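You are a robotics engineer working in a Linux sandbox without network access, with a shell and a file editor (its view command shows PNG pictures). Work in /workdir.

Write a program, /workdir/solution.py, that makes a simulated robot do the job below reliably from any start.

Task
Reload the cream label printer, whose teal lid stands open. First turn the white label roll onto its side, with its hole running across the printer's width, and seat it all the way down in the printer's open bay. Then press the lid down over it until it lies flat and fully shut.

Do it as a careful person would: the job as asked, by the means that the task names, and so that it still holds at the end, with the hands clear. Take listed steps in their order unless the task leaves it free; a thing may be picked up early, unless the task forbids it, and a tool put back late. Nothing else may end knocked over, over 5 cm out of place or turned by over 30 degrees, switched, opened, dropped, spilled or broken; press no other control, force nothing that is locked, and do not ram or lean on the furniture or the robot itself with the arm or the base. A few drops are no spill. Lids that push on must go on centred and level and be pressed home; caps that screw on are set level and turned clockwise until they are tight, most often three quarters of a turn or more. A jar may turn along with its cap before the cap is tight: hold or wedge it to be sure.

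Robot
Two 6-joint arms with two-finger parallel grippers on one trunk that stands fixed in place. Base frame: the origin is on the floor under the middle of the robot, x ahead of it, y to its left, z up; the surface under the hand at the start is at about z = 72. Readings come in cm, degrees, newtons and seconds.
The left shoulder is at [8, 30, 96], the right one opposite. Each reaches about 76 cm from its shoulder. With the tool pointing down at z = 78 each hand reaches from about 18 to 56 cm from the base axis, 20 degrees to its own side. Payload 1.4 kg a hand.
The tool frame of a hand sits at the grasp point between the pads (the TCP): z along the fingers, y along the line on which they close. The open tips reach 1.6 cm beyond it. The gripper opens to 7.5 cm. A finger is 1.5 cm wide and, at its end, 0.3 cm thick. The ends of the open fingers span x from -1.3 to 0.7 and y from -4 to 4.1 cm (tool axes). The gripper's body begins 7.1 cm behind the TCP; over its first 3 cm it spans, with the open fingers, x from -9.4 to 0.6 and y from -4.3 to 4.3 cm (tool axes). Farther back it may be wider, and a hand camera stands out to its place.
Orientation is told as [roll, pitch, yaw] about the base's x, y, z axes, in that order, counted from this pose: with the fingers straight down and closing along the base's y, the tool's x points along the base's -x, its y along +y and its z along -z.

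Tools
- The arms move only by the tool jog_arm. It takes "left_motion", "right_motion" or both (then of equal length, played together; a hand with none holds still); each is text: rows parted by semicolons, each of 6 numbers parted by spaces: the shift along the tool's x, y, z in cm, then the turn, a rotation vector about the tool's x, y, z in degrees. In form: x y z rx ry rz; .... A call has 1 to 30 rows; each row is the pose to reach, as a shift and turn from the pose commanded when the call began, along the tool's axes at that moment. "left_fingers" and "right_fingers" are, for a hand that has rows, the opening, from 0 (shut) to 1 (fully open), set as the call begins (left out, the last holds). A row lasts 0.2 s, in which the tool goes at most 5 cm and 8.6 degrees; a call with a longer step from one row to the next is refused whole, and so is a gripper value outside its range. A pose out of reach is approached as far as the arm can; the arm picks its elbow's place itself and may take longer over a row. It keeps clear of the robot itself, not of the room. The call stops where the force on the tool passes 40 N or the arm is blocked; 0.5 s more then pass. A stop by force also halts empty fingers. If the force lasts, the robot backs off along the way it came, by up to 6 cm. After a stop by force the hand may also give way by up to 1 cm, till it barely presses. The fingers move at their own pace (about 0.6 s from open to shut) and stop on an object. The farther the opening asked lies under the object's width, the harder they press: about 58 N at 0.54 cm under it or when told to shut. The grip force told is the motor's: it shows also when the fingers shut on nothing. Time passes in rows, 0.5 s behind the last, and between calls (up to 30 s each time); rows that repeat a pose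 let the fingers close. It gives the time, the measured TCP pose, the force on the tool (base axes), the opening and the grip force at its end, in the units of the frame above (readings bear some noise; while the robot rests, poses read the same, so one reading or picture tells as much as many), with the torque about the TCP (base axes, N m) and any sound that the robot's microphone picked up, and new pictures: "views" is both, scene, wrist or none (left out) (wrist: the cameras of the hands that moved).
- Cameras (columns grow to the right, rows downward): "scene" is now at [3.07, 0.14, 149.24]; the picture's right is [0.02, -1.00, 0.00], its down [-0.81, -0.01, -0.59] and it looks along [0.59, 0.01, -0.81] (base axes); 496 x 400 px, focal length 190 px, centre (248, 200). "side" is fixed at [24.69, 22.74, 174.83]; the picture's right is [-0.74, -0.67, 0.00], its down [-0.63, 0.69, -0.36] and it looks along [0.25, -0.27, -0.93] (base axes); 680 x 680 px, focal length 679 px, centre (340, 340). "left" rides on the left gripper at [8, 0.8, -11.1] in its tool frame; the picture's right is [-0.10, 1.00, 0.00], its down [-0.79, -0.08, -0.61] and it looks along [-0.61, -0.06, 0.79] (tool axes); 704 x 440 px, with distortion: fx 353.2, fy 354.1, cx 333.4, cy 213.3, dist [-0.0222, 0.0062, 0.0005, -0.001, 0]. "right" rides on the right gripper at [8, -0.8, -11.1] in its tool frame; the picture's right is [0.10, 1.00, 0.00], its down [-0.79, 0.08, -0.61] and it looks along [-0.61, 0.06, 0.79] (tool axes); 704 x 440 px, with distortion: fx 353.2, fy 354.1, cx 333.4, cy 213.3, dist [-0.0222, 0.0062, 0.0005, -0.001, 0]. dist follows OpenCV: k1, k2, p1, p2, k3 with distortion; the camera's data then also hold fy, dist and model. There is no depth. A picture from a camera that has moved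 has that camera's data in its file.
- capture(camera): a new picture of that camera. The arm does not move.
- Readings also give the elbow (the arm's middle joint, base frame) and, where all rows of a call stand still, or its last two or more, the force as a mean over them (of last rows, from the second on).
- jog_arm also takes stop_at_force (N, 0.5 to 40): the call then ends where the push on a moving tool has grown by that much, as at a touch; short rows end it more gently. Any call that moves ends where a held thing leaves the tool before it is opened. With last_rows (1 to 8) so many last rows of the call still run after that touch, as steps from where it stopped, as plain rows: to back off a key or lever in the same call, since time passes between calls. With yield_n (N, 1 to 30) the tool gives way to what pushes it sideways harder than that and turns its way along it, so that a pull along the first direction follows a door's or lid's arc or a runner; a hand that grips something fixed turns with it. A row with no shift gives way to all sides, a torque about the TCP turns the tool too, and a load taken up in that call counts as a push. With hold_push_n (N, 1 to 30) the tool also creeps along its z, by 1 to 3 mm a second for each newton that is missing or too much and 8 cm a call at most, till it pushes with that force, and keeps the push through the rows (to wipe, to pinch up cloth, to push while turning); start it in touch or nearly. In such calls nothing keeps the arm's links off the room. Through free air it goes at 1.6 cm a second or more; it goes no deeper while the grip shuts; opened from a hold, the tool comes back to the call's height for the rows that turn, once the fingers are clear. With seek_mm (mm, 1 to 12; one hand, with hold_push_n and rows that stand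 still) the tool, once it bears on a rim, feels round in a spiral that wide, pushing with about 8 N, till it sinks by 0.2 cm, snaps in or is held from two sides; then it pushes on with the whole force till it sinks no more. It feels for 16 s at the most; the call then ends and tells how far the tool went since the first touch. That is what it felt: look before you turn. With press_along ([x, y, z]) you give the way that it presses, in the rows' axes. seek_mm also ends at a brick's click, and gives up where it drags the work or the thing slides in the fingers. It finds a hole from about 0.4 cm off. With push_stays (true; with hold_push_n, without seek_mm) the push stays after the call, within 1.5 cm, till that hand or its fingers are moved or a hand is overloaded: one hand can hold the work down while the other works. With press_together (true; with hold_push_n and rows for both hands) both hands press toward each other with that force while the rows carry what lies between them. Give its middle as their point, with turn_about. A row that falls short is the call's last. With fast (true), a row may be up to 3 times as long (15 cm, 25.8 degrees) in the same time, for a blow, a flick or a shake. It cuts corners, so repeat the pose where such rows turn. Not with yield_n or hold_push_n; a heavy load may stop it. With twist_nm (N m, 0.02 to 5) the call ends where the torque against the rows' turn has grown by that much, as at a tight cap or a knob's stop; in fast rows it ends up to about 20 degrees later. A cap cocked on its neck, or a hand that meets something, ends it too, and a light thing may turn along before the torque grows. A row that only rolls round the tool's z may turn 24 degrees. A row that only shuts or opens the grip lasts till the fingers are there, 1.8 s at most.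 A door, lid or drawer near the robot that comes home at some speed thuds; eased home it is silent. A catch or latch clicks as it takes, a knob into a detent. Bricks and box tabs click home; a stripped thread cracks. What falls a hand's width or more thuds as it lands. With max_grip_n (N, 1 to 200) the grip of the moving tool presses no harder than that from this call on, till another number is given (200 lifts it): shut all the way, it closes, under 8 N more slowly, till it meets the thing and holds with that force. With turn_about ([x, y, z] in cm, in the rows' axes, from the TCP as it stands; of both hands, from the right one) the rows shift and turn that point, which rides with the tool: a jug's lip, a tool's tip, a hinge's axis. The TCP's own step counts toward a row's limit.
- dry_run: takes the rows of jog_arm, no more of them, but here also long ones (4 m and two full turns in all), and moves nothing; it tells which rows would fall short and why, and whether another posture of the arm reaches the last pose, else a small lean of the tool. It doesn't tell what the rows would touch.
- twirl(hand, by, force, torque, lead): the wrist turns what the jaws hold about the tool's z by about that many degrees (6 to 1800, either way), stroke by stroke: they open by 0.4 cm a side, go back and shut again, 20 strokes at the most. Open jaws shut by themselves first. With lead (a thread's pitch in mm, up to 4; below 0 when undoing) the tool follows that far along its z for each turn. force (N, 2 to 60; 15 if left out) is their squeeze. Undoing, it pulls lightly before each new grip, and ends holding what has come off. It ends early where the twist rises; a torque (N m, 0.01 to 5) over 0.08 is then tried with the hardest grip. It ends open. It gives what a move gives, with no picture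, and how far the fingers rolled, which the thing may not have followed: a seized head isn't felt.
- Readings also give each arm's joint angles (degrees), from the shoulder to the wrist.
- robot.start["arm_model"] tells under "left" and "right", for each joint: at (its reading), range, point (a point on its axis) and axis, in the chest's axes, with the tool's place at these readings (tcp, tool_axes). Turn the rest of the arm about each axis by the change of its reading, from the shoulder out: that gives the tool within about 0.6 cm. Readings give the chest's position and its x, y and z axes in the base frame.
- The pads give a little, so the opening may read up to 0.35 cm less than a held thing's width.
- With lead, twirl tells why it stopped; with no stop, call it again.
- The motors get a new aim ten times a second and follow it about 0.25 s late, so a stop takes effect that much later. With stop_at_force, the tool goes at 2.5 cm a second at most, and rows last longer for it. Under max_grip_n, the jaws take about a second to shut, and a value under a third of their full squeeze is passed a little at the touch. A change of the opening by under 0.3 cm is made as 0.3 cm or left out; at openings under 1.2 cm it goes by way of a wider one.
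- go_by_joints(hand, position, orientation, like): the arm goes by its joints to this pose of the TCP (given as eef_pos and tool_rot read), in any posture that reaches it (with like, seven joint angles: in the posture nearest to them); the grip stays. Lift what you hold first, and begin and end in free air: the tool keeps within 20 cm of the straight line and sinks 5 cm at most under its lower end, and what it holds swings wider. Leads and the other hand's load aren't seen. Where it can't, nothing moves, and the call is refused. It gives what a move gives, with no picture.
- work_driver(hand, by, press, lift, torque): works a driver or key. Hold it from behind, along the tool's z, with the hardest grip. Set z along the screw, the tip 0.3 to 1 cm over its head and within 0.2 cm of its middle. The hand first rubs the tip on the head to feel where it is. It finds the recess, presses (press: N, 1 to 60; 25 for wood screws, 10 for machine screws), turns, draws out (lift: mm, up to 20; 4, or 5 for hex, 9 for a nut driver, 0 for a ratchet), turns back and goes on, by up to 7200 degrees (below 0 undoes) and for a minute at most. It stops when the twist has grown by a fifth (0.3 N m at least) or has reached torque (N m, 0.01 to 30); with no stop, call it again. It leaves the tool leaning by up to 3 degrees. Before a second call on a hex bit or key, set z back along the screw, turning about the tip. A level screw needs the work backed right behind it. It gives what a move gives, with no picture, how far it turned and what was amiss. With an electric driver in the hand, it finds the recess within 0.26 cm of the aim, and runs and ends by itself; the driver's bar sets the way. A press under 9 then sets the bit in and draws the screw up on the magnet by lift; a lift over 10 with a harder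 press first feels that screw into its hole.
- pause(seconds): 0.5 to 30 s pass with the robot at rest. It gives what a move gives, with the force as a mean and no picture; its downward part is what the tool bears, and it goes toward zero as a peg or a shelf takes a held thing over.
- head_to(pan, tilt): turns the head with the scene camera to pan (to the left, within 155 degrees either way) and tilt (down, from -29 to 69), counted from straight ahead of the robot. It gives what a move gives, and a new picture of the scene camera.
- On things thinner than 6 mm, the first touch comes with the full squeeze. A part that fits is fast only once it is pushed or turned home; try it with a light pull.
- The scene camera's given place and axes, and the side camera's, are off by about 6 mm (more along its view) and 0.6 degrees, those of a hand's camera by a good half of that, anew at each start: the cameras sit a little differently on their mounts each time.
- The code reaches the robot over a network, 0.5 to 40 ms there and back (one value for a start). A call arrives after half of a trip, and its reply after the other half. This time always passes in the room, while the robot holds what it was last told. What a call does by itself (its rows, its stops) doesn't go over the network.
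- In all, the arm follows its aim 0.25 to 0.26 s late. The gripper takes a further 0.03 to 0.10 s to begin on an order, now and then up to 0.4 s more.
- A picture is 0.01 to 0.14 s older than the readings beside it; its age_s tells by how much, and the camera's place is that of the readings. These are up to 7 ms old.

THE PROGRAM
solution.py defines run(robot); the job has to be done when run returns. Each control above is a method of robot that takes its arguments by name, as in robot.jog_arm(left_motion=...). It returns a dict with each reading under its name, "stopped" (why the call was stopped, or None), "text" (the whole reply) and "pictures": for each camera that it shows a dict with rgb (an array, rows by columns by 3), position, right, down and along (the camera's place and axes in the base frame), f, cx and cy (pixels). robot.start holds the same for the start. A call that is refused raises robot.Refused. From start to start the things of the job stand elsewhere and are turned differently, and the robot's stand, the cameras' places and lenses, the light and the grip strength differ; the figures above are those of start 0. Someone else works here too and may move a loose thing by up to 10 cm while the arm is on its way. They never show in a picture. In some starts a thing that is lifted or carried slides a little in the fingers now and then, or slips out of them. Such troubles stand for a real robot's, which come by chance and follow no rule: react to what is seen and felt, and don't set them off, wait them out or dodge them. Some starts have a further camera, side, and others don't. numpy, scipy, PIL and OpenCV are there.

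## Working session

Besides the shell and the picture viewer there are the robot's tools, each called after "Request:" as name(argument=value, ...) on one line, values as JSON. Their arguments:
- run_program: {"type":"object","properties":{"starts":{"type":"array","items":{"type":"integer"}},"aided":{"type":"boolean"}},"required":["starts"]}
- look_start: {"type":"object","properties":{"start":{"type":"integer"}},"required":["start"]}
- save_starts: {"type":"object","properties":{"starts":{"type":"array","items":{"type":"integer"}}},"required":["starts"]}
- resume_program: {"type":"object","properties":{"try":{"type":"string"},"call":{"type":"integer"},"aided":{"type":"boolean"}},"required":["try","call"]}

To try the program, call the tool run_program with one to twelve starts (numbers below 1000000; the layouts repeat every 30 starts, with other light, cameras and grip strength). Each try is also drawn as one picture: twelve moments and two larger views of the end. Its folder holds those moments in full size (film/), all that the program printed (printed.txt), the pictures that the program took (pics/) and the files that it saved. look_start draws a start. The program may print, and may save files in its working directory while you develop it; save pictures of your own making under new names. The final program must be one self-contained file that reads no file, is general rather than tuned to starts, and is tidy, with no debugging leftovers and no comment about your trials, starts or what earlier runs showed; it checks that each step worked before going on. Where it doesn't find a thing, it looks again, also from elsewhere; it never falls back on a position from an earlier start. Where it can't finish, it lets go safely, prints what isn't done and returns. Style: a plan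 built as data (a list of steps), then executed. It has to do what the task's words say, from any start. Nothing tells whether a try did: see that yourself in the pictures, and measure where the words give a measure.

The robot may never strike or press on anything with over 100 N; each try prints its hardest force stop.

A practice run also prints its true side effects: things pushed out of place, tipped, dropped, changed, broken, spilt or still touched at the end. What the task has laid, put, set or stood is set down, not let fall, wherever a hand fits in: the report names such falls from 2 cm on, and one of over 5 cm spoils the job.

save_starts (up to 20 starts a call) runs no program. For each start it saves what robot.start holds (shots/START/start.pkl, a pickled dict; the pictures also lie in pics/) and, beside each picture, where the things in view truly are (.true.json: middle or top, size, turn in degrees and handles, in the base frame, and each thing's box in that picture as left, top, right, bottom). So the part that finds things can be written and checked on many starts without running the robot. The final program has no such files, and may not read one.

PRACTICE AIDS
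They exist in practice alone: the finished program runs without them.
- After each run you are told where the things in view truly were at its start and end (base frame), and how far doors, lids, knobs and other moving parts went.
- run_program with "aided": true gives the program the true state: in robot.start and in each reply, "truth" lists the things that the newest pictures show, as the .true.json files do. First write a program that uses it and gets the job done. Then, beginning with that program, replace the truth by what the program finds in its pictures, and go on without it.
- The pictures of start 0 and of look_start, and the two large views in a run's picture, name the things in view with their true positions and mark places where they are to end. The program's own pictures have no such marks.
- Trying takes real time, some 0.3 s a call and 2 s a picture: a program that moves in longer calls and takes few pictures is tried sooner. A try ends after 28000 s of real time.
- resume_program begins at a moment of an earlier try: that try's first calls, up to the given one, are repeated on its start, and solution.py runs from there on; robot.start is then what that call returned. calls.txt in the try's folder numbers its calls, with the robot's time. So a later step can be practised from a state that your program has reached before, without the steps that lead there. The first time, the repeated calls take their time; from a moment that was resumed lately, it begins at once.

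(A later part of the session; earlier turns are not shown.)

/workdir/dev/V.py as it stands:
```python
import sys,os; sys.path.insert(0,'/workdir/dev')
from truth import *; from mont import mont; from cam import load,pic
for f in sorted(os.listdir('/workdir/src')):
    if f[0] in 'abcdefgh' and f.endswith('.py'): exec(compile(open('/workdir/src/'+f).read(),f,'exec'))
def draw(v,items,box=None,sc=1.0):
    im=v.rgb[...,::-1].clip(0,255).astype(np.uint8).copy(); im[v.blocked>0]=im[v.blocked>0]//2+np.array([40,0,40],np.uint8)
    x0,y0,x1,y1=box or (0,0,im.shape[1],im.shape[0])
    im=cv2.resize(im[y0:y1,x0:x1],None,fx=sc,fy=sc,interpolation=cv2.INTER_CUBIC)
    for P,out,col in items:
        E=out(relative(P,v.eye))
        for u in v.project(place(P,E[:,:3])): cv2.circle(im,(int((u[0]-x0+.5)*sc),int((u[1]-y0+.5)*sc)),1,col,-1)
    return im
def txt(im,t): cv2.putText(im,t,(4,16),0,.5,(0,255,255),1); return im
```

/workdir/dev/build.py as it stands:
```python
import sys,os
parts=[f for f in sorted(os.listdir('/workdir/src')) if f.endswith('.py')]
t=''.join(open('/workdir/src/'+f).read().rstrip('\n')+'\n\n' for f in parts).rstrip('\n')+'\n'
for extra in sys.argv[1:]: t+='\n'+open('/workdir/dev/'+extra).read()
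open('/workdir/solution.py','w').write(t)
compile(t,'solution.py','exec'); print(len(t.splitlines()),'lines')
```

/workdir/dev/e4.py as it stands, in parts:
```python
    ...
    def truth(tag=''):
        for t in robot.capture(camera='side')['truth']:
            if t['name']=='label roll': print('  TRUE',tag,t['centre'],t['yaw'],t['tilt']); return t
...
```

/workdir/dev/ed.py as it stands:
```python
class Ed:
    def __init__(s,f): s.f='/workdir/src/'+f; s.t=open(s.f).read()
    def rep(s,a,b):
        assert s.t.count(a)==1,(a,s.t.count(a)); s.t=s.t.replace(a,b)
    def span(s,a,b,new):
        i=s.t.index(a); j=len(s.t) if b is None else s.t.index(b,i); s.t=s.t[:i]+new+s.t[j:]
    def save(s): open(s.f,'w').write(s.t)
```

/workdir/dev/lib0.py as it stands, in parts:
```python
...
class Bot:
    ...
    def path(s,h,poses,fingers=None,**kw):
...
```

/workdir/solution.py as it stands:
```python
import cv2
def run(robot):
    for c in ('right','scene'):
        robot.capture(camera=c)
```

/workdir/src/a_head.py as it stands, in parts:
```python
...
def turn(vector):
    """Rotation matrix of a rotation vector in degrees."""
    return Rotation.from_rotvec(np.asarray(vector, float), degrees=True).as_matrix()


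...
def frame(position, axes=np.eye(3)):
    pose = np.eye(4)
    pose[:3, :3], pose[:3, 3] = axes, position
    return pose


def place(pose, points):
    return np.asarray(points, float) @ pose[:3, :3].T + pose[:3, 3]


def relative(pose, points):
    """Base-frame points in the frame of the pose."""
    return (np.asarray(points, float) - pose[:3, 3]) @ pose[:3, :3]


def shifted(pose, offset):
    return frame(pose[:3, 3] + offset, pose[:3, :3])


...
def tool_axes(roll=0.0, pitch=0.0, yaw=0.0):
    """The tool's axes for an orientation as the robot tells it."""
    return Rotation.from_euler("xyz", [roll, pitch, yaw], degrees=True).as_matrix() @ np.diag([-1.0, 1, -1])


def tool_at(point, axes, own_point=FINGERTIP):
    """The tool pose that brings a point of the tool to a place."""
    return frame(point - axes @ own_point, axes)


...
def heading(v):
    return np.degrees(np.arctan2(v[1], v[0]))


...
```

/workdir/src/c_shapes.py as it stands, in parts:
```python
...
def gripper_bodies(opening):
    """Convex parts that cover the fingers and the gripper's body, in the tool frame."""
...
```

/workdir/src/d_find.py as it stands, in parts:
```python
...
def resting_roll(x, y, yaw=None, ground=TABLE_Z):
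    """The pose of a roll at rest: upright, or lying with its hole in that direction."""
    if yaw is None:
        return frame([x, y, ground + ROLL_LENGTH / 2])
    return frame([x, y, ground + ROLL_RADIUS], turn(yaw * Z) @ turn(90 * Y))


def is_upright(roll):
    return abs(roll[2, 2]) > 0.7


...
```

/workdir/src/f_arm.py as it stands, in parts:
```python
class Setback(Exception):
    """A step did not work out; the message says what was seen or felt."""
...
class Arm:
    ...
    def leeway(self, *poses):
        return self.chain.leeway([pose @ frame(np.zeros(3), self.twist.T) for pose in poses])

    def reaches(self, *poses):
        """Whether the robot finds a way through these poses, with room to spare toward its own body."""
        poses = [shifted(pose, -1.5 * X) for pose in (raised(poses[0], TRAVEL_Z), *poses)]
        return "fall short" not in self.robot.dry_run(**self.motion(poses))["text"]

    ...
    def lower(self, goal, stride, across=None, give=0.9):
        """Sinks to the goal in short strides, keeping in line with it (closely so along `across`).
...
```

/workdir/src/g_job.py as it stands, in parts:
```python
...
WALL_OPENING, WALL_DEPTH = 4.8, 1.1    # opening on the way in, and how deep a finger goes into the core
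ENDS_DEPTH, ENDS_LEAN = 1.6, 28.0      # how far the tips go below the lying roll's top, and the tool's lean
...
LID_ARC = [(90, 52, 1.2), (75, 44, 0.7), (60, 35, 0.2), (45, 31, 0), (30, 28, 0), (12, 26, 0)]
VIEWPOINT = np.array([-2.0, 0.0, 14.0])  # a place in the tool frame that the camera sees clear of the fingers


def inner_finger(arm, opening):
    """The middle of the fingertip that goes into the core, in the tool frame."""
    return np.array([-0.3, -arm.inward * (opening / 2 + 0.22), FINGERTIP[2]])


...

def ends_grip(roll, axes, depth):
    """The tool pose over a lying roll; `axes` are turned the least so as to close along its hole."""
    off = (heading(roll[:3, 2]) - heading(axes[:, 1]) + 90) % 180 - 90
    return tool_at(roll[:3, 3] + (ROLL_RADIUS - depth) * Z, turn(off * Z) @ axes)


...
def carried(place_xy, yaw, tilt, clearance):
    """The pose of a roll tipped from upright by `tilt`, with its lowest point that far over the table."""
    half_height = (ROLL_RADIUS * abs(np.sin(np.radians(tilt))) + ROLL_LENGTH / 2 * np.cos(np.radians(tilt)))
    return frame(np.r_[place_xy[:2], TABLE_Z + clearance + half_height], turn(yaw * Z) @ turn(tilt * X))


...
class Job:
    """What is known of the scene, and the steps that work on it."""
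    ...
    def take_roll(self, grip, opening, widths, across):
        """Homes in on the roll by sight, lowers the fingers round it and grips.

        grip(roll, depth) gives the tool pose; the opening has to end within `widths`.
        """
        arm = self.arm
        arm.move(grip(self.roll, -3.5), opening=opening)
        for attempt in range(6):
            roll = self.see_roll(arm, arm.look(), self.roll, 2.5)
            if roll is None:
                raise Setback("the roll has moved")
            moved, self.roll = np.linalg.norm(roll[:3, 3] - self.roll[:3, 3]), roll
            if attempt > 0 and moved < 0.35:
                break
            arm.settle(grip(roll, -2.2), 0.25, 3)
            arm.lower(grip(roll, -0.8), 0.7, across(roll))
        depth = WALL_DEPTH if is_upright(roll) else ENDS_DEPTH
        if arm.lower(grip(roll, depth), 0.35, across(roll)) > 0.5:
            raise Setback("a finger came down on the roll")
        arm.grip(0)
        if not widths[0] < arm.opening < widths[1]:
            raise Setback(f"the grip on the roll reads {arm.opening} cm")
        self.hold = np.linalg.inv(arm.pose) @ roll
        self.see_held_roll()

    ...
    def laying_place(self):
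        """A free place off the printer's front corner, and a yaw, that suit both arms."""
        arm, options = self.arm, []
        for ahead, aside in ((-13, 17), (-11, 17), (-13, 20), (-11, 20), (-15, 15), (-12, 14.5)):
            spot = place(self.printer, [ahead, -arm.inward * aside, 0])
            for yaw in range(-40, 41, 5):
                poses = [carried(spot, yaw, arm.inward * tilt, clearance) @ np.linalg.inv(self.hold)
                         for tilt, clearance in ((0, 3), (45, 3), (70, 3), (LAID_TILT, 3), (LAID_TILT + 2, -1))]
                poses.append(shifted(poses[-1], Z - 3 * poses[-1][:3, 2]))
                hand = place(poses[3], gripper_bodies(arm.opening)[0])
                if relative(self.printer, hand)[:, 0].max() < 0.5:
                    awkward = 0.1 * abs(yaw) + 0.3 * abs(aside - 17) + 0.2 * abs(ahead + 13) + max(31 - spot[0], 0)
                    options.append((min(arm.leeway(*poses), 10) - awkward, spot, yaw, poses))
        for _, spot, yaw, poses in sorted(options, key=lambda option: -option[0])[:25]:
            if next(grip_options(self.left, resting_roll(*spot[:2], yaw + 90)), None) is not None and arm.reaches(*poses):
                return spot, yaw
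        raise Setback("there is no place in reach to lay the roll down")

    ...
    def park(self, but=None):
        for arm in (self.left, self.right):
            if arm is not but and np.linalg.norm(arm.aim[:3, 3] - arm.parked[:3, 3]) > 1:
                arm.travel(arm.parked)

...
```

```bash
cd /workdir && python3 - <<'EOF'
import cv2,glob,numpy as np
d=sorted(glob.glob('runs/017*'))[0]; print(sorted(glob.glob(d+'/pics/*.png'))[-3:])
a=cv2.imread(sorted(glob.glob(d+'/pics/*right.png'))[-1]); b=cv2.imread('runs/016_start13/fit002.jpg')
c=cv2.imread('runs/016_start18/film/03_35s.png'); e=cv2.imread('runs/016_start18/film/04_52s.png'); print(c.shape)
f=lambda im:cv2.resize(im[130:330,170:490] if im.shape[0]==400 else im,(704,440),interpolation=cv2.INTER_CUBIC)
z=lambda im:cv2.resize(im[20:240,150:502],(704,440),interpolation=cv2.INTER_CUBIC)
cv2.imwrite('dev/m.png',np.vstack([np.hstack([z(b),z(a)]),np.hstack([f(c),f(e)])]))
EOF
```

```text
['runs/017_start13/pics/025_right.png', 'runs/017_start13/pics/026_scene.png']
(400, 640, 3)
```

View /workdir/dev/m.png

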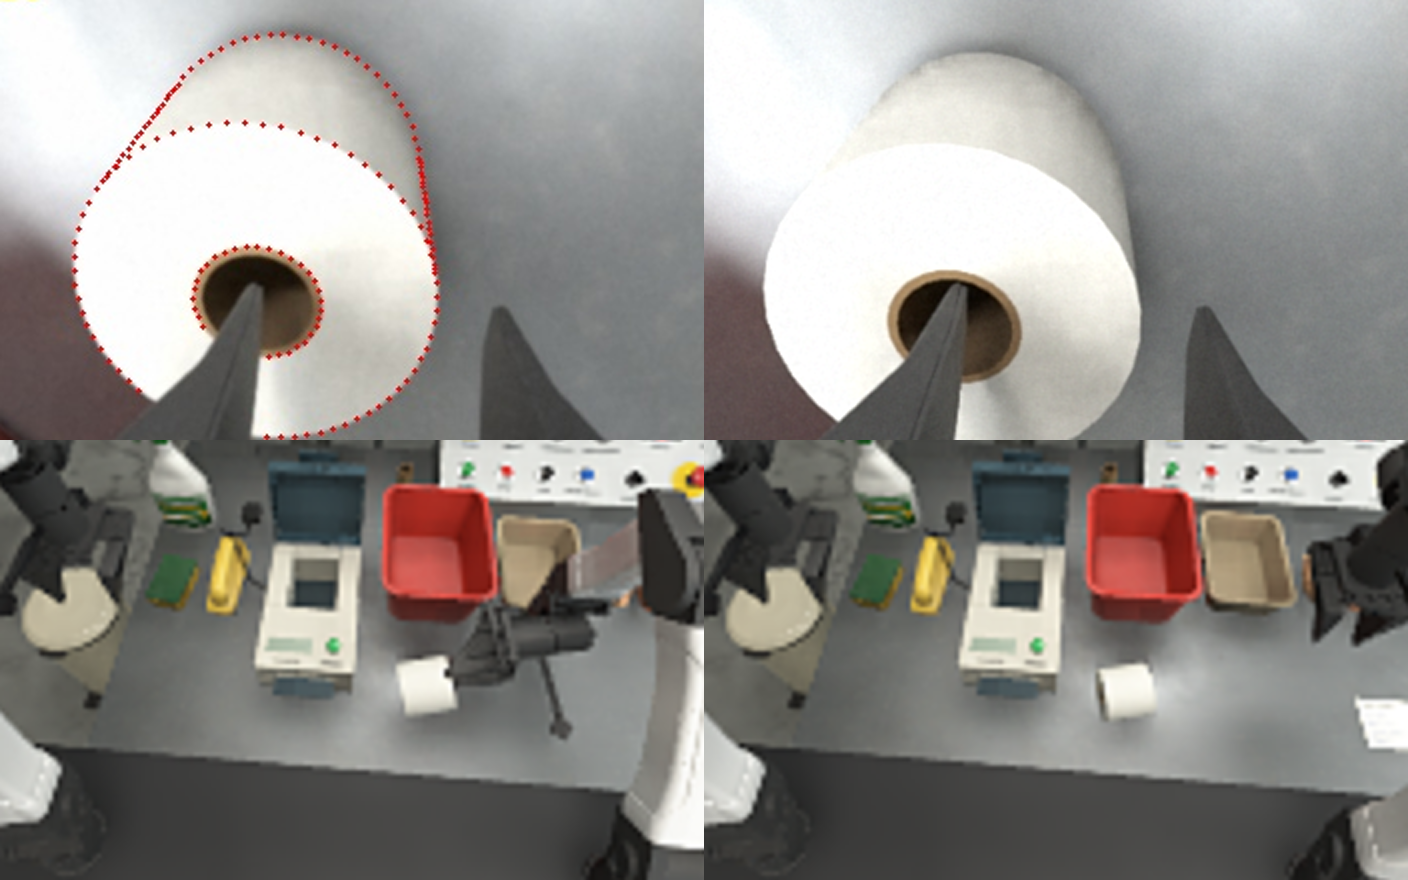

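```bash
cd /workdir && python3 - <<'EOF'
import sys; sys.path.insert(0,'/workdir/dev')
from ed import Ed
g=Ed('g_job.py')
g.span('def inner_finger','def ends_grip','''def inner_finger(arm, opening, depth=WALL_DEPTH):
    """The middle of the finger that is so deep in the core, in the tool frame; it widens on one side."""
    return np.array([np.interp(depth, [0.4, 1.1], [0.05, -0.25]), -arm.inward * (opening / 2 + 0.22), FINGERTIP[2]])


def wall_grip(arm, roll, axes, depth):
    return tool_at(roll[:3, 3] + (ROLL_LENGTH / 2 - depth) * Z, axes, inner_finger(arm, WALL_OPENING, depth))


''')
g.rep('''        depth = WALL_DEPTH if is_upright(roll) else ENDS_DEPTH
        if arm.lower(grip(roll, depth), 0.35, across(roll)) > 0.5:
            raise Setback("a finger came down on the roll")
''','''        for depth in (0.45, WALL_DEPTH if is_upright(roll) else ENDS_DEPTH):
            if arm.lower(grip(roll, depth), 0.35, across(roll)) > 0.5 * depth:
                raise Setback("a finger came down on the roll")
''')
g.rep('''VIEWPOINT = np''','''WRIST = box([-9.4, -4.5, -30], [0.7, 4.5, -6])  # covers the gripper and the wrist, in the tool frame
VIEWPOINT = np''')
g.rep('''                hand = place(poses[3], gripper_bodies(arm.opening)[0])
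                if relative(self.printer, hand)[:, 0].max() < 0.5:''','''                if relative(self.printer, place(poses[3], WRIST))[:, 0].max() < 0.5:''')
g.rep('for yaw in range(-40, 41, 5):','for yaw in range(-39, 40, 3):')
g.save()
EOF
cat > dev/ex1.py <<'EOF'
def run(robot):
    job=Job(robot); arm=job.arm=job.right
    job.park()
    dr=robot.dry_run
    for lean in (0,10):
      roll=resting_roll(32,-19); axes=tool_axes(0,-lean,40)
      grip=wall_grip(arm,roll,axes,WALL_DEPTH)
      job.hold=np.linalg.inv(grip)@frame(roll[:3,3],turn((heading(axes[:,1])-90)*Z))
      for px in (41,46,51):
        for py in (7,12,17):
            job.printer=frame([px,py,72])
            try:
                s,y=job.laying_place()
                P=[carried(s,y,t,c)@np.linalg.inv(job.hold) for t,c in((0,3),(45,3),(70,3),(82,3),(82,-1))]
                print(lean,px,py,relative(job.printer,s)[:2],y,round(arm.leeway(*P)),[arm.reaches(*[shifted(p,-d*X) for p in P]) for d in (1,2)])
            except Setback as e: print(lean,px,py,e)
EOF
python3 dev/build.py ex1.py; python3 - <<'EOF'
import sys; sys.path.insert(0,'/workdir/dev')
from V import *
import collections
c=collections.defaultdict(list)
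for n in range(30):
    T=truth(n); p=T['label printer']['centre']; c[(p[0],p[1])].append((n,tuple(T['label roll']['centre'][:2])))
for k in sorted(c): print(k,c[k])
EOF
```

```text
1210 lines
(41.0, 7.0) [(16, (32.1, -22.5)), (17, (33.4, -11.0)), (18, (26.7, -7.6))]
(41.0, 12.0) [(7, (32.5, -19.3)), (11, (29.9, -12.9)), (26, (23.1, -7.0))]
(46.0, 7.0) [(10, (39.7, -27.4))]
(46.0, 12.0) [(1, (34.8, -21.9)), (2, (38.5, -11.7)), (4, (25.1, 0.7)), (8, (30.1, -10.5)), (9, (30.4, -20.5)), (12, (34.1, -8.2)), (13, (34.5, -10.1)), (14, (30.1, -21.6)), (20, (35.7, -3.3)), (24, (24.7, -11.6)), (25, (26.5, -11.1)), (28, (36.2, -15.0))]
(46.0, 17.0) [(22, (23.6, 1.6)), (23, (29.0, -11.3)), (27, (28.6, -4.7))]
(51.0, 7.0) [(3, (42.9, -13.8)), (5, (34.6, -17.5)), (21, (35.9, -13.0))]
(51.0, 12.0) [(0, (39.1, -5.7)), (6, (35.3, -8.2)), (15, (32.6, -4.9))]
(51.0, 17.0) [(19, (30.0, -3.3)), (29, (37.3, -9.3))]
```

Request:
run_program(starts=[7], aided=true)

```text
start 7: the program ran to its end; ended at 20 s after 58 calls; force stops 0; side effects: none; picture: runs/018_start7/film.png
truly, at the start (base frame, cm): label roll middle [32.5, -19.3, 75.6], turned 63.0 degrees; roll bay top [46.5, 12.0, 73.2], turned -90.0 degrees; printer lid middle [57.5, 12.0, 87.9], turned to 100.0 degrees (shut 0.0, open 100.0); scrubbing brush middle [50.7, 28.0, 76.2], turned 0.0 degrees; label printer cord middle [54.2, 25.6, 76.9]; sponge middle [49.0, 38.0, 73.6]; pulp punnet middle [55.0, -27.0, 75.2], turned -92.0 degrees; label printer middle [41.0, 12.0, 76.2], turned -90.0 degrees; sweet potato middle [55.0, -41.1, 74.2], turned 6.0 degrees; print button middle [34.8, 7.8, 81.4], slid to -0.0 (shut 0.0, open 0.3); sweet potato middle [55.0, -47.6, 74.3], turned 2.0 degrees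; lot card middle [30.0, -50.0, 72.0], turned -90.0 degrees; spray bottle middle [65.0, 39.0, 85.5], turned -90.0 degrees; label printer plug middle [65.0, 26.0, 74.1], turned -90.0 degrees; red cull tub middle [54.5, -8.0, 78.0], turned -90.0 degrees; stamp drawer middle [31.8, -32.0, 59.3], slid to 0.0 (shut 0.0, open 38.0)
truly, at the end (base frame, cm): label roll middle [32.5, -19.3, 75.6], turned 63.0 degrees; roll bay top [46.5, 12.0, 73.2], turned -90.0 degrees; printer lid middle [57.5, 12.0, 87.9], turned to 100.0 degrees (shut 0.0, open 100.0); sponge middle [49.0, 38.0, 73.6]; scrubbing brush middle [50.7, 28.0, 76.2], turned 0.0 degrees; lot card middle [30.0, -50.0, 72.0], turned -90.0 degrees; label printer cord middle [54.2, 25.6, 76.9]; sweet potato middle [55.0, -41.1, 74.2], turned 6.0 degrees; pulp punnet middle [55.0, -27.0, 75.2], turned -92.0 degrees; sweet potato middle [55.0, -47.6, 74.3], turned 2.0 degrees; label printer middle [41.0, 12.0, 76.2], turned -90.0 degrees; print button middle [34.8, 7.8, 81.4], slid to -0.0 (shut 0.0, open 0.3); spray bottle trigger middle [65.0, 42.7, 94.5], turned to -0.0 degrees (shut 0.0, open 20.0); spray bottle middle [65.0, 39.0, 85.5], turned -90.0 degrees; sweet potato middle [55.0, -53.9, 74.3], turned -2.0 degrees; stamp drawer middle [31.8, -32.0, 59.3], slid to 0.0 (shut 0.0, open 38.0)
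truly, parts that move: printer lid turns from 0 (shut) to 100 (open) degrees: 100 at the start, 100 to 100 on the way, 100 at the end; print button slides from 0 (shut) to 3 (open) mm: -0 at the start, -0 to -0 on the way, -0 at the end; stamp drawer slides from 0 (shut) to 380 (open) mm: 0 at the start, 0 to 0 on the way, 0 at the end; spray bottle trigger turns from 0 (shut) to 20 (open) degrees: -0 at the start, -0 to -0 on the way, -0 at the end
0 41 7 [-11. -20.] 3 10 [True, True]
0 41 12 [-11. -17.] 0 11 [True, False]
0 41 17 [-11. -20.] 3 11 [True, True]
0 46 7 [-13. -20.] 0 8 [True, True]
0 46 12 [-12.  -14.5] 0 13 [True, True]
0 46 17 [-11. -17.] 0 16 [True, True]
0 51 7 [-11. -17.] -15 14 [True, True]
0 51 12 [-11. -17.] -9 16 [True, True]
0 51 17 [-13. -17.] 0 15 [True, True]
10 41 7 [-11. -20.] 12 9 [True, True]
10 41 12 [-11. -17.] 9 11 [True, False]
10 41 17 [-11. -20.] 12 12 [True, True]
10 46 7 [-11. -17.] -3 12 [True, True]
10 46 12 [-12.  -14.5] 9 14 [True, True]
10 46 17 [-13. -17.] 12 15 [True, True]
10 51 7 [-12.  -14.5] 0 13 [True, True]
10 51 12 [-11. -17.] 0 17 [True, True]
10 51 17 [-13. -17.] 6 17 [True, True]
```

```bash
cd /workdir && python3 dev/build.py dbg.py
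```

```text
1264 lines
```

Request:
run_program(starts=[502,533,564,595,626,657,688,719])

```text
start 502: the program ran to its end; ended at 453 s after 1431 calls; force stops 0; side effects: none; picture: runs/019_start502/film.png
truly, at the start (base frame, cm): label roll middle [23.6, 1.6, 75.6], turned 80.0 degrees; roll bay top [51.5, 17.0, 73.2], turned -90.0 degrees; printer lid middle [62.5, 17.0, 87.9], turned to 100.0 degrees (shut 0.0, open 100.0); print button middle [39.8, 12.8, 81.4], slid to -0.0 (shut 0.0, open 0.3); label printer middle [46.0, 17.0, 76.2], turned -90.0 degrees; scrubbing brush middle [55.7, 33.0, 76.2], turned 0.0 degrees; label printer cord middle [59.2, 30.6, 76.9]; lot card middle [35.0, -45.0, 72.0], turned -90.0 degrees; sponge middle [54.0, 43.0, 73.6]; sweet potato middle [60.0, -36.1, 74.2], turned 6.0 degrees; pulp punnet middle [60.0, -22.0, 75.2], turned -92.0 degrees; sweet potato middle [60.0, -42.6, 74.3], turned 2.0 degrees; stamp drawer middle [36.8, -27.0, 59.3], slid to 0.0 (shut 0.0, open 38.0); sweet potato middle [60.0, -48.9, 74.3], turned -2.0 degrees; label drawer middle [36.8, 19.5, 59.3], slid to 0.0 (shut 0.0, open 38.0); label printer plug middle [70.0, 31.0, 74.1], turned -90.0 degrees
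truly, at the end (base frame, cm): label roll middle [23.6, 1.6, 75.6], turned 80.0 degrees; roll bay top [51.5, 17.0, 73.2], turned -90.0 degrees; printer lid middle [62.5, 17.0, 87.9], turned to 100.0 degrees (shut 0.0, open 100.0); lot card middle [35.0, -45.0, 72.0], turned -90.0 degrees; print button middle [39.8, 12.8, 81.4], slid to -0.0 (shut 0.0, open 0.3); scrubbing brush middle [55.7, 33.0, 76.2], turned 0.0 degrees; label printer middle [46.0, 17.0, 76.2], turned -90.0 degrees; sponge middle [54.0, 43.0, 73.6]; label printer cord middle [59.2, 30.6, 76.9]; sweet potato middle [60.0, -36.1, 74.2], turned 6.0 degrees; sweet potato middle [60.0, -42.6, 74.3], turned 2.0 degrees; sweet potato middle [60.0, -48.9, 74.3], turned -2.0 degrees; stamp drawer middle [36.8, -27.0, 59.3], slid to 0.0 (shut 0.0, open 38.0); pulp punnet middle [60.0, -22.0, 75.2], turned -92.0 degrees; label drawer middle [36.8, 19.5, 59.3], slid to 0.0 (shut 0.0, open 38.0); spray bottle middle [70.0, 44.0, 85.5], turned -90.0 degrees
truly, parts that move: printer lid turns from 0 (shut) to 100 (open) degrees: 100 at the start, 100 to 100 on the way, 100 at the end; print button slides from 0 (shut) to 3 (open) mm: -0 at the start, -0 to -0 on the way, -0 at the end; stamp drawer slides from 0 (shut) to 380 (open) mm: 0 at the start, 0 to 0 on the way, 0 at the end; label drawer slides from 0 (shut) to 380 (open) mm: 0 at the start, 0 to 0 on the way, 0 at the end; stop button slides from 0 (shut) to 3 (open) mm: -0 at the start, -0 to -0 on the way, -0 at the end; jog button slides from 0 (shut) to 3 (open) mm: -0 at the start, -0 to -0 on the way, -0 at the end; start button slides from 0 (shut) to 3 (open) mm: -0 at the start, -0 to -0 on the way, -0 at the end; spray bottle trigger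 turns from 0 (shut) to 20 (open) degrees: -0 at the start, -0 to -0 on the way, -0 at the end
Could not find the roll: the roll is not to be seen.
Could not find the roll: the roll is not to be seen.
Could not find the roll: the roll is not to be seen.
Could not find the roll: the roll is not to be seen.
Could not find the roll: the roll is not to be seen.
Could not find the roll: the roll is not to be seen.
Could not find the roll: the roll is not to be seen.
Not done: find the roll; fetch the roll; take the roll by its wall; lay the roll on its side; find the bay; check that the roll lies on its side; take the roll by its ends; lower the roll into the bay; check that the roll is seated; swing the lid down; press the lid shut; check that the lid lies flat; take the hands away.

start 533: the program ran to its end; ended at 183 s after 158 calls; force stops 0; side effects: none; picture: runs/019_start533/film.png
truly, at the start (base frame, cm): label roll middle [29.0, -11.3, 75.6], turned 77.0 degrees; roll bay top [51.5, 17.0, 73.2], turned -90.0 degrees; printer lid middle [62.5, 17.0, 87.9], turned to 100.0 degrees (shut 0.0, open 100.0); print button middle [39.8, 12.8, 81.4], slid to -0.0 (shut 0.0, open 0.3); label printer middle [46.0, 17.0, 76.2], turned -90.0 degrees; scrubbing brush middle [55.7, 33.0, 76.2], turned 0.0 degrees; label printer cord middle [59.2, 30.6, 76.9]; lot card middle [35.0, -45.0, 72.0], turned -90.0 degrees; sponge middle [54.0, 43.0, 73.6]; sweet potato middle [60.0, -36.1, 74.2], turned 6.0 degrees; pulp punnet middle [60.0, -22.0, 75.2], turned -92.0 degrees; sweet potato middle [60.0, -42.6, 74.3], turned 2.0 degrees; stamp drawer middle [36.8, -27.0, 59.3], slid to 0.0 (shut 0.0, open 38.0); sweet potato middle [60.0, -48.9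, 74.3], turned -2.0 degrees; label drawer middle [36.8, 19.5, 59.3], slid to 0.0 (shut 0.0, open 38.0); label printer plug middle [70.0, 31.0, 74.1], turned -90.0 degrees
truly, at the end (base frame, cm): label roll middle [52.1, 17.0, 77.2], turned 0.0 degrees; roll bay top [51.5, 17.0, 73.2], turned -90.0 degrees; printer lid middle [51.5, 17.0, 82.6], turned to -0.0 degrees (shut 0.0, open 100.0); lot card middle [35.0, -45.0, 72.0], turned -90.0 degrees; print button middle [39.8, 12.8, 81.4], slid to -0.0 (shut 0.0, open 0.3); scrubbing brush middle [55.7, 33.0, 76.2], turned 0.0 degrees; label printer middle [46.0, 17.0, 76.2], turned -90.0 degrees; sponge middle [54.0, 43.0, 73.6]; label printer cord middle [59.2, 30.6, 76.9]; sweet potato middle [60.0, -36.1, 74.2], turned 6.0 degrees; sweet potato middle [60.0, -42.6, 74.3], turned 2.0 degrees; sweet potato middle [60.0, -48.9, 74.3], turned -2.0 degrees; stamp drawer middle [36.8, -27.0, 59.3], slid to 0.0 (shut 0.0, open 38.0); pulp punnet middle [60.0, -22.0, 75.2], turned -92.0 degrees; label drawer middle [36.8, 19.5, 59.3], slid to 0.0 (shut 0.0, open 38.0); spray bottle trigger middle [70.0, 47.7, 94.5], turned to -0.0 degrees (shut 0.0, open 20.0)
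truly, parts that move: printer lid turns from 0 (shut) to 100 (open) degrees: 100 at the start, -0 to 100 on the way, -0 at the end; print button slides from 0 (shut) to 3 (open) mm: -0 at the start, -0 to -0 on the way, -0 at the end; stamp drawer slides from 0 (shut) to 380 (open) mm: 0 at the start, 0 to 0 on the way, 0 at the end; label drawer slides from 0 (shut) to 380 (open) mm: 0 at the start, 0 to 0 on the way, 0 at the end; spray bottle trigger turns from 0 (shut) to 20 (open) degrees: -0 at the start, -0 to -0 on the way, -0 at the end
Could not lay the roll on its side: the right arm was stopped (stopped in row 16 (right hand): the held thing left the tool; the commanded pose is now the measured one).
The roll is seated and the lid is shut.

start 564: the program ran to its end; ended at 147 s after 138 calls; force stops 0; side effects: none; picture: runs/019_start564/film.png
truly, at the start (base frame, cm): label roll middle [24.7, -11.6, 75.6], turned -151.0 degrees; roll bay top [51.5, 12.0, 73.2], turned -90.0 degrees; printer lid middle [62.5, 12.0, 87.9], turned to 100.0 degrees (shut 0.0, open 100.0); scrubbing brush middle [55.7, 28.0, 76.2], turned 0.0 degrees; sponge middle [54.0, 38.0, 73.6]; label printer cord middle [59.2, 25.6, 76.9]; label printer middle [46.0, 12.0, 76.2], turned -90.0 degrees; print button middle [39.8, 7.8, 81.4], slid to -0.0 (shut 0.0, open 0.3); pulp punnet middle [60.0, -27.0, 75.2], turned -92.0 degrees; lot card middle [35.0, -50.0, 72.0], turned -90.0 degrees; stamp drawer middle [36.8, -32.0, 59.3], slid to 0.0 (shut 0.0, open 38.0); sweet potato middle [60.0, -47.6, 74.3], turned 2.0 degrees; spray bottle middle [70.0, 39.0, 85.5], turned -90.0 degrees; red cull tub middle [59.5, -8.0, 78.0], turned -90.0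 degrees; spray bottle trigger middle [70.0, 42.7, 94.5], turned to -0.0 degrees (shut 0.0, open 20.0); label drawer middle [36.8, 14.5, 59.3], slid to 0.0 (shut 0.0, open 38.0)
truly, at the end (base frame, cm): label roll middle [51.4, 12.1, 77.2], turned -180.0 degrees; roll bay top [51.5, 12.0, 73.2], turned -90.0 degrees; printer lid middle [51.5, 12.0, 82.6], turned to -0.0 degrees (shut 0.0, open 100.0); lot card middle [35.0, -50.0, 72.0], turned -90.0 degrees; sponge middle [54.0, 38.0, 73.6]; scrubbing brush middle [55.7, 28.0, 76.2], turned 0.0 degrees; print button middle [39.8, 7.8, 81.4], slid to -0.0 (shut 0.0, open 0.3); label printer cord middle [59.2, 25.6, 76.9]; label printer middle [46.0, 12.0, 76.2], turned -90.0 degrees; sweet potato middle [60.0, -41.1, 74.2], turned 6.0 degrees; sweet potato middle [60.0, -47.6, 74.3], turned 2.0 degrees; pulp punnet middle [60.0, -27.0, 75.2], turned -92.0 degrees; stamp drawer middle [36.8, -32.0, 59.3], slid to 0.0 (shut 0.0, open 38.0); sweet potato middle [60.0, -53.9, 74.3], turned -2.0 degrees; spray bottle trigger middle [70.0, 42.7, 94.5], turned to -0.0 degrees (shut 0.0, open 20.0); spray bottle middle [70.0, 39.0, 85.5], turned -90.0 degrees
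truly, parts that move: printer lid turns from 0 (shut) to 100 (open) degrees: 100 at the start, -0 to 100 on the way, -0 at the end; print button slides from 0 (shut) to 3 (open) mm: -0 at the start, -0 to -0 on the way, -0 at the end; stamp drawer slides from 0 (shut) to 380 (open) mm: 0 at the start, 0 to 0 on the way, 0 at the end; spray bottle trigger turns from 0 (shut) to 20 (open) degrees: -0 at the start, -0 to -0 on the way, -0 at the end; label drawer slides from 0 (shut) to 380 (open) mm: 0 at the start, 0 to 0 on the way, 0 at the end
The roll is seated and the lid is shut.

start 595: the program ran to its end; ended at 153 s after 136 calls; force stops 0; side effects: none; picture: runs/019_start595/film.png
truly, at the start (base frame, cm): label roll middle [26.5, -11.1, 75.6], turned 96.0 degrees; roll bay top [51.5, 12.0, 73.2], turned -90.0 degrees; printer lid middle [62.5, 12.0, 87.9], turned to 100.0 degrees (shut 0.0, open 100.0); scrubbing brush middle [55.7, 28.0, 76.2], turned 0.0 degrees; sponge middle [54.0, 38.0, 73.6]; label printer cord middle [59.2, 25.6, 76.9]; label printer middle [46.0, 12.0, 76.2], turned -90.0 degrees; print button middle [39.8, 7.8, 81.4], slid to -0.0 (shut 0.0, open 0.3); pulp punnet middle [60.0, -27.0, 75.2], turned -92.0 degrees; lot card middle [35.0, -50.0, 72.0], turned -90.0 degrees; sweet potato middle [60.0, -47.6, 74.3], turned 2.0 degrees; stamp drawer middle [36.8, -32.0, 59.3], slid to 0.0 (shut 0.0, open 38.0); spray bottle middle [70.0, 39.0, 85.5], turned -90.0 degrees; red cull tub middle [59.5, -8.0, 78.0], turned -90.0 degrees; spray bottle trigger middle [70.0, 42.7, 94.5], turned to -0.0 degrees (shut 0.0, open 20.0); label printer plug middle [70.0, 26.0, 74.1], turned -90.0 degrees
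truly, at the end (base frame, cm): label roll middle [51.7, 12.0, 77.2], turned 0.0 degrees; roll bay top [51.5, 12.0, 73.2], turned -90.0 degrees; printer lid middle [51.5, 12.0, 82.6], turned to -0.0 degrees (shut 0.0, open 100.0); lot card middle [35.0, -50.0, 72.0], turned -90.0 degrees; sponge middle [54.0, 38.0, 73.6]; scrubbing brush middle [55.7, 28.0, 76.2], turned 0.0 degrees; print button middle [39.8, 7.8, 81.4], slid to -0.0 (shut 0.0, open 0.3); label printer cord middle [59.2, 25.6, 76.9]; label printer middle [46.0, 12.0, 76.2], turned -90.0 degrees; sweet potato middle [60.0, -41.1, 74.2], turned 6.0 degrees; sweet potato middle [60.0, -47.6, 74.3], turned 2.0 degrees; pulp punnet middle [60.0, -27.0, 75.2], turned -92.0 degrees; stamp drawer middle [36.8, -32.0, 59.3], slid to 0.0 (shut 0.0, open 38.0); sweet potato middle [60.0, -53.9, 74.3], turned -2.0 degrees; spray bottle trigger middle [70.0, 42.7, 94.5], turned to -0.0 degrees (shut 0.0, open 20.0); spray bottle middle [70.0, 39.0, 85.5], turned -90.0 degrees
truly, parts that move: printer lid turns from 0 (shut) to 100 (open) degrees: 100 at the start, -0 to 100 on the way, -0 at the end; print button slides from 0 (shut) to 3 (open) mm: -0 at the start, -0 to -0 on the way, -0 at the end; stamp drawer slides from 0 (shut) to 380 (open) mm: 0 at the start, 0 to 0 on the way, 0 at the end; spray bottle trigger turns from 0 (shut) to 20 (open) degrees: -0 at the start, -0 to -0 on the way, -0 at the end; label drawer slides from 0 (shut) to 380 (open) mm: 0 at the start, 0 to 0 on the way, 0 at the end
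The roll is seated and the lid is shut.

start 626: the program ran to its end; ended at 407 s after 1238 calls; force stops 0; side effects: none; picture: runs/019_start626/film.png
truly, at the start (base frame, cm): label roll middle [23.1, -7.0, 75.6], turned 114.0 degrees; roll bay top [46.5, 12.0, 73.2], turned -90.0 degrees; printer lid middle [57.5, 12.0, 87.9], turned to 100.0 degrees (shut 0.0, open 100.0); scrubbing brush middle [50.7, 28.0, 76.2], turned 0.0 degrees; label printer cord middle [54.2, 25.6, 76.9]; sponge middle [49.0, 38.0, 73.6]; pulp punnet middle [55.0, -27.0, 75.2], turned -92.0 degrees; label printer middle [41.0, 12.0, 76.2], turned -90.0 degrees; sweet potato middle [55.0, -41.1, 74.2], turned 6.0 degrees; print button middle [34.8, 7.8, 81.4], slid to -0.0 (shut 0.0, open 0.3); sweet potato middle [55.0, -47.6, 74.3], turned 2.0 degrees; spray bottle middle [65.0, 39.0, 85.5], turned -90.0 degrees; lot card middle [30.0, -50.0, 72.0], turned -90.0 degrees; label printer plug middle [65.0, 26.0, 74.1], turned -90.0 degrees; red cull tub middle [54.5, -8.0, 78.0], turned -90.0 degrees; stamp drawer middle [31.8, -32.0, 59.3], slid to 0.0 (shut 0.0, open 38.0)
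truly, at the end (base frame, cm): label roll middle [23.1, -7.0, 75.6], turned 114.0 degrees; roll bay top [46.5, 12.0, 73.2], turned -90.0 degrees; printer lid middle [57.5, 12.0, 87.9], turned to 100.0 degrees (shut 0.0, open 100.0); print button middle [34.8, 7.8, 81.4], slid to -0.0 (shut 0.0, open 0.3); lot card middle [30.0, -50.0, 72.0], turned -90.0 degrees; sweet potato middle [55.0, -41.1, 74.2], turned 6.0 degrees; pulp punnet middle [55.0, -27.0, 75.2], turned -92.0 degrees; sweet potato middle [55.0, -47.6, 74.3], turned 2.0 degrees; label printer middle [41.0, 12.0, 76.2], turned -90.0 degrees; sweet potato middle [55.0, -53.9, 74.3], turned -2.0 degrees; stamp drawer middle [31.8, -32.0, 59.3], slid to 0.0 (shut 0.0, open 38.0); red cull tub middle [54.5, -8.0, 78.0], turned -90.0 degrees; scrubbing brush middle [50.7, 28.0, 76.2], turned 0.0 degrees; label printer cord middle [54.2, 25.6, 76.9]; count reset button middle [74.5, -37.5, 80.4], slid to -0.0 (shut 0.0, open 0.3); label drawer middle [31.8, 14.5, 59.3], slid to 0.0 (shut 0.0, open 38.0)
truly, parts that move: printer lid turns from 0 (shut) to 100 (open) degrees: 100 at the start, 100 to 100 on the way, 100 at the end; print button slides from 0 (shut) to 3 (open) mm: -0 at the start, -0 to -0 on the way, -0 at the end; stamp drawer slides from 0 (shut) to 380 (open) mm: 0 at the start, 0 to 0 on the way, 0 at the end; label drawer slides from 0 (shut) to 380 (open) mm: 0 at the start, 0 to 0 on the way, 0 at the end; count reset button slides from 0 (shut) to 3 (open) mm: -0 at the start, -0 to -0 on the way, -0 at the end; spray bottle trigger turns from 0 (shut) to 20 (open) degrees: -0 at the start, -0 to -0 on the way, -0 at the end; jog button slides from 0 (shut) to 3 (open) mm: -0 at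 the start, -0 to -0 on the way, -0 at the end
Could not find the roll: the roll is not to be seen.
Could not find the roll: the roll is not to be seen.
Could not find the roll: the roll is not to be seen.
Could not find the roll: the roll is not to be seen.
Could not find the roll: the roll is not to be seen.
Could not find the roll: the roll is not to be seen.
Could not find the roll: the roll is not to be seen.
Not done: find the roll; fetch the roll; take the roll by its wall; lay the roll on its side; find the bay; check that the roll lies on its side; take the roll by its ends; lower the roll into the bay; check that the roll is seated; swing the lid down; press the lid shut; check that the lid lies flat; take the hands away.

start 657: the program ran to its end; ended at 145 s after 128 calls; force stops 0; side effects: none; picture: runs/019_start657/film.png
truly, at the start (base frame, cm): label roll middle [28.6, -4.7, 75.6], turned -139.0 degrees; roll bay top [51.5, 17.0, 73.2], turned -90.0 degrees; printer lid middle [62.5, 17.0, 87.9], turned to 100.0 degrees (shut 0.0, open 100.0); print button middle [39.8, 12.8, 81.4], slid to -0.0 (shut 0.0, open 0.3); label printer middle [46.0, 17.0, 76.2], turned -90.0 degrees; scrubbing brush middle [55.7, 33.0, 76.2], turned 0.0 degrees; label printer cord middle [59.2, 30.6, 76.9]; lot card middle [35.0, -45.0, 72.0], turned -90.0 degrees; sponge middle [54.0, 43.0, 73.6]; sweet potato middle [60.0, -36.1, 74.2], turned 6.0 degrees; pulp punnet middle [60.0, -22.0, 75.2], turned -92.0 degrees; sweet potato middle [60.0, -42.6, 74.3], turned 2.0 degrees; stamp drawer middle [36.8, -27.0, 59.3], slid to 0.0 (shut 0.0, open 38.0); sweet potato middle [60.0, -48.9, 74.3], turned -2.0 degrees; label drawer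 middle [36.8, 19.5, 59.3], slid to 0.0 (shut 0.0, open 38.0); label printer plug middle [70.0, 31.0, 74.1], turned -90.0 degrees
truly, at the end (base frame, cm): label roll middle [51.5, 17.0, 77.2], turned 180.0 degrees; roll bay top [51.3, 17.1, 73.2], turned -90.0 degrees; printer lid middle [51.3, 17.1, 82.6], turned to -0.0 degrees (shut 0.0, open 100.0); lot card middle [35.0, -45.0, 72.0], turned -90.0 degrees; print button middle [39.6, 12.8, 81.4], slid to -0.0 (shut 0.0, open 0.3); scrubbing brush middle [55.7, 33.0, 76.2], turned 0.0 degrees; label printer middle [45.8, 17.1, 76.2], turned -90.0 degrees; sponge middle [54.0, 43.0, 73.6]; label printer cord middle [59.2, 30.6, 76.9]; sweet potato middle [60.0, -36.1, 74.2], turned 6.0 degrees; sweet potato middle [60.0, -42.6, 74.3], turned 2.0 degrees; sweet potato middle [60.0, -48.9, 74.3], turned -2.0 degrees; pulp punnet middle [60.0, -22.0, 75.2], turned -92.0 degrees; stamp drawer middle [36.8, -27.0, 59.3], slid to 0.0 (shut 0.0, open 38.0); label drawer middle [36.8, 19.5, 59.3], slid to 0.0 (shut 0.0, open 38.0); spray bottle trigger middle [70.0, 47.7, 94.5], turned to -0.0 degrees (shut 0.0, open 20.0)
truly, parts that move: printer lid turns from 0 (shut) to 100 (open) degrees: 100 at the start, -0 to 100 on the way, -0 at the end; print button slides from 0 (shut) to 3 (open) mm: -0 at the start, -0 to -0 on the way, -0 at the end; stamp drawer slides from 0 (shut) to 380 (open) mm: 0 at the start, 0 to 0 on the way, 0 at the end; label drawer slides from 0 (shut) to 380 (open) mm: 0 at the start, 0 to 0 on the way, 0 at the end; spray bottle trigger turns from 0 (shut) to 20 (open) degrees: -0 at the start, -0 to -0 on the way, -0 at the end; start button slides from 0 (shut) to 3 (open) mm: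 -0 at the start, -0 to -0 on the way, -0 at the end
The roll is seated and the lid is shut.

start 688: the program ran to its end; ended at 138 s after 125 calls; force stops 0; side effects: none; picture: runs/019_start688/film.png
truly, at the start (base frame, cm): label roll middle [36.2, -15.0, 75.6], turned 166.0 degrees; roll bay top [51.5, 12.0, 73.2], turned -90.0 degrees; printer lid middle [62.5, 12.0, 87.9], turned to 100.0 degrees (shut 0.0, open 100.0); scrubbing brush middle [55.7, 28.0, 76.2], turned 0.0 degrees; sponge middle [54.0, 38.0, 73.6]; label printer cord middle [59.2, 25.6, 76.9]; label printer middle [46.0, 12.0, 76.2], turned -90.0 degrees; print button middle [39.8, 7.8, 81.4], slid to -0.0 (shut 0.0, open 0.3); pulp punnet middle [60.0, -27.0, 75.2], turned -92.0 degrees; lot card middle [35.0, -50.0, 72.0], turned -90.0 degrees; sweet potato middle [60.0, -41.1, 74.2], turned 6.0 degrees; sweet potato middle [60.0, -47.6, 74.3], turned 2.0 degrees; stamp drawer middle [36.8, -32.0, 59.3], slid to 0.0 (shut 0.0, open 38.0); red cull tub middle [59.5, -8.0, 78.0], turned -90.0 degrees; spray bottle middle [70.0, 39.0, 85.5], turned -90.0 degrees; label printer plug middle [70.0, 26.0, 74.1], turned -90.0 degrees
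truly, at the end (base frame, cm): label roll middle [51.4, 12.0, 77.2], turned 180.0 degrees; roll bay top [51.5, 12.0, 73.2], turned -90.0 degrees; printer lid middle [51.5, 12.0, 82.6], turned to -0.0 degrees (shut 0.0, open 100.0); lot card middle [35.0, -50.0, 72.0], turned -90.0 degrees; sponge middle [54.0, 38.0, 73.6]; scrubbing brush middle [55.7, 28.0, 76.2], turned 0.0 degrees; print button middle [39.8, 7.8, 81.4], slid to -0.0 (shut 0.0, open 0.3); label printer cord middle [59.2, 25.6, 76.9]; label printer middle [46.0, 12.0, 76.2], turned -90.0 degrees; sweet potato middle [60.0, -41.1, 74.2], turned 6.0 degrees; sweet potato middle [60.0, -47.6, 74.3], turned 2.0 degrees; pulp punnet middle [60.0, -27.0, 75.2], turned -92.0 degrees; stamp drawer middle [36.8, -32.0, 59.3], slid to 0.0 (shut 0.0, open 38.0); sweet potato middle [60.0, -53.9, 74.3], turned -2.0 degrees; spray bottle trigger middle [70.0, 42.7, 94.5], turned to -0.0 degrees (shut 0.0, open 20.0); spray bottle middle [70.0, 39.0, 85.5], turned -90.0 degrees
truly, parts that move: printer lid turns from 0 (shut) to 100 (open) degrees: 100 at the start, -0 to 100 on the way, -0 at the end; print button slides from 0 (shut) to 3 (open) mm: -0 at the start, -0 to -0 on the way, -0 at the end; stamp drawer slides from 0 (shut) to 380 (open) mm: 0 at the start, 0 to 0 on the way, 0 at the end; label drawer slides from 0 (shut) to 380 (open) mm: 0 at the start, 0 to 0 on the way, 0 at the end; spray bottle trigger turns from 0 (shut) to 20 (open) degrees: -0 at the start, -0 to -0 on the way, -0 at the end
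The roll is seated and the lid is shut.

start 719: the program ran to its end; ended at 139 s after 126 calls; force stops 0; side effects: none; picture: runs/019_start719/film.png
truly, at the start (base frame, cm): label roll middle [37.3, -9.3, 75.6], turned -64.0 degrees; roll bay top [56.5, 17.0, 73.2], turned -90.0 degrees; printer lid middle [67.5, 17.0, 87.9], turned to 100.0 degrees (shut 0.0, open 100.0); print button middle [44.8, 12.8, 81.4], slid to -0.0 (shut 0.0, open 0.3); label printer middle [51.0, 17.0, 76.2], turned -90.0 degrees; lot card middle [40.0, -45.0, 72.0], turned -90.0 degrees; scrubbing brush middle [60.7, 33.0, 76.2], turned 0.0 degrees; label printer cord middle [64.2, 30.6, 76.9]; sponge middle [59.0, 43.0, 73.6]; sweet potato middle [65.0, -36.1, 74.2], turned 6.0 degrees; stamp drawer middle [41.8, -27.0, 59.3], slid to 0.0 (shut 0.0, open 38.0); pulp punnet middle [65.0, -22.0, 75.2], turned -92.0 degrees; sweet potato middle [65.0, -42.6, 74.3], turned 2.0 degrees; label drawer middle [41.8, 19.5, 59.3], slid to 0.0 (shut 0.0, open 38.0); sweet potato middle [65.0, -48.9, 74.3], turned -2.0 degrees; label printer plug middle [75.0, 31.0, 74.1], turned -90.0 degrees
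truly, at the end (base frame, cm): label roll middle [57.3, 17.0, 77.2], turned -180.0 degrees; roll bay top [56.5, 17.0, 73.2], turned -90.0 degrees; printer lid middle [56.4, 17.0, 82.6], turned to -0.0 degrees (shut 0.0, open 100.0); lot card middle [40.0, -45.0, 72.0], turned -90.0 degrees; print button middle [44.8, 12.8, 81.4], slid to -0.0 (shut 0.0, open 0.3); label printer middle [51.0, 17.0, 76.2], turned -90.0 degrees; scrubbing brush middle [60.7, 33.0, 76.2], turned 0.0 degrees; sponge middle [59.0, 43.0, 73.6]; label printer cord middle [64.2, 30.6, 76.9]; stamp drawer middle [41.8, -27.0, 59.3], slid to 0.0 (shut 0.0, open 38.0); sweet potato middle [65.0, -36.1, 74.2], turned 6.0 degrees; sweet potato middle [65.0, -42.6, 74.3], turned 2.0 degrees; sweet potato middle [65.0, -48.9, 74.3], turned -2.0 degrees; label drawer middle [41.8, 19.5, 59.3], slid to 0.0 (shut 0.0, open 38.0); pulp punnet middle [65.0, -22.0, 75.2], turned -92.0 degrees; spray bottle trigger middle [75.0, 47.7, 94.5], turned to -0.0 degrees (shut 0.0, open 20.0)
truly, parts that move: printer lid turns from 0 (shut) to 100 (open) degrees: 100 at the start, -0 to 100 on the way, -0 at the end; print button slides from 0 (shut) to 3 (open) mm: -0 at the start, -0 to -0 on the way, -0 at the end; stamp drawer slides from 0 (shut) to 380 (open) mm: 0 at the start, 0 to 0 on the way, 0 at the end; label drawer slides from 0 (shut) to 380 (open) mm: 0 at the start, 0 to 0 on the way, 0 at the end; spray bottle trigger turns from 0 (shut) to 20 (open) degrees: -0 at the start, -0 to -0 on the way, -0 at the end
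The roll is seated and the lid is shut.
```

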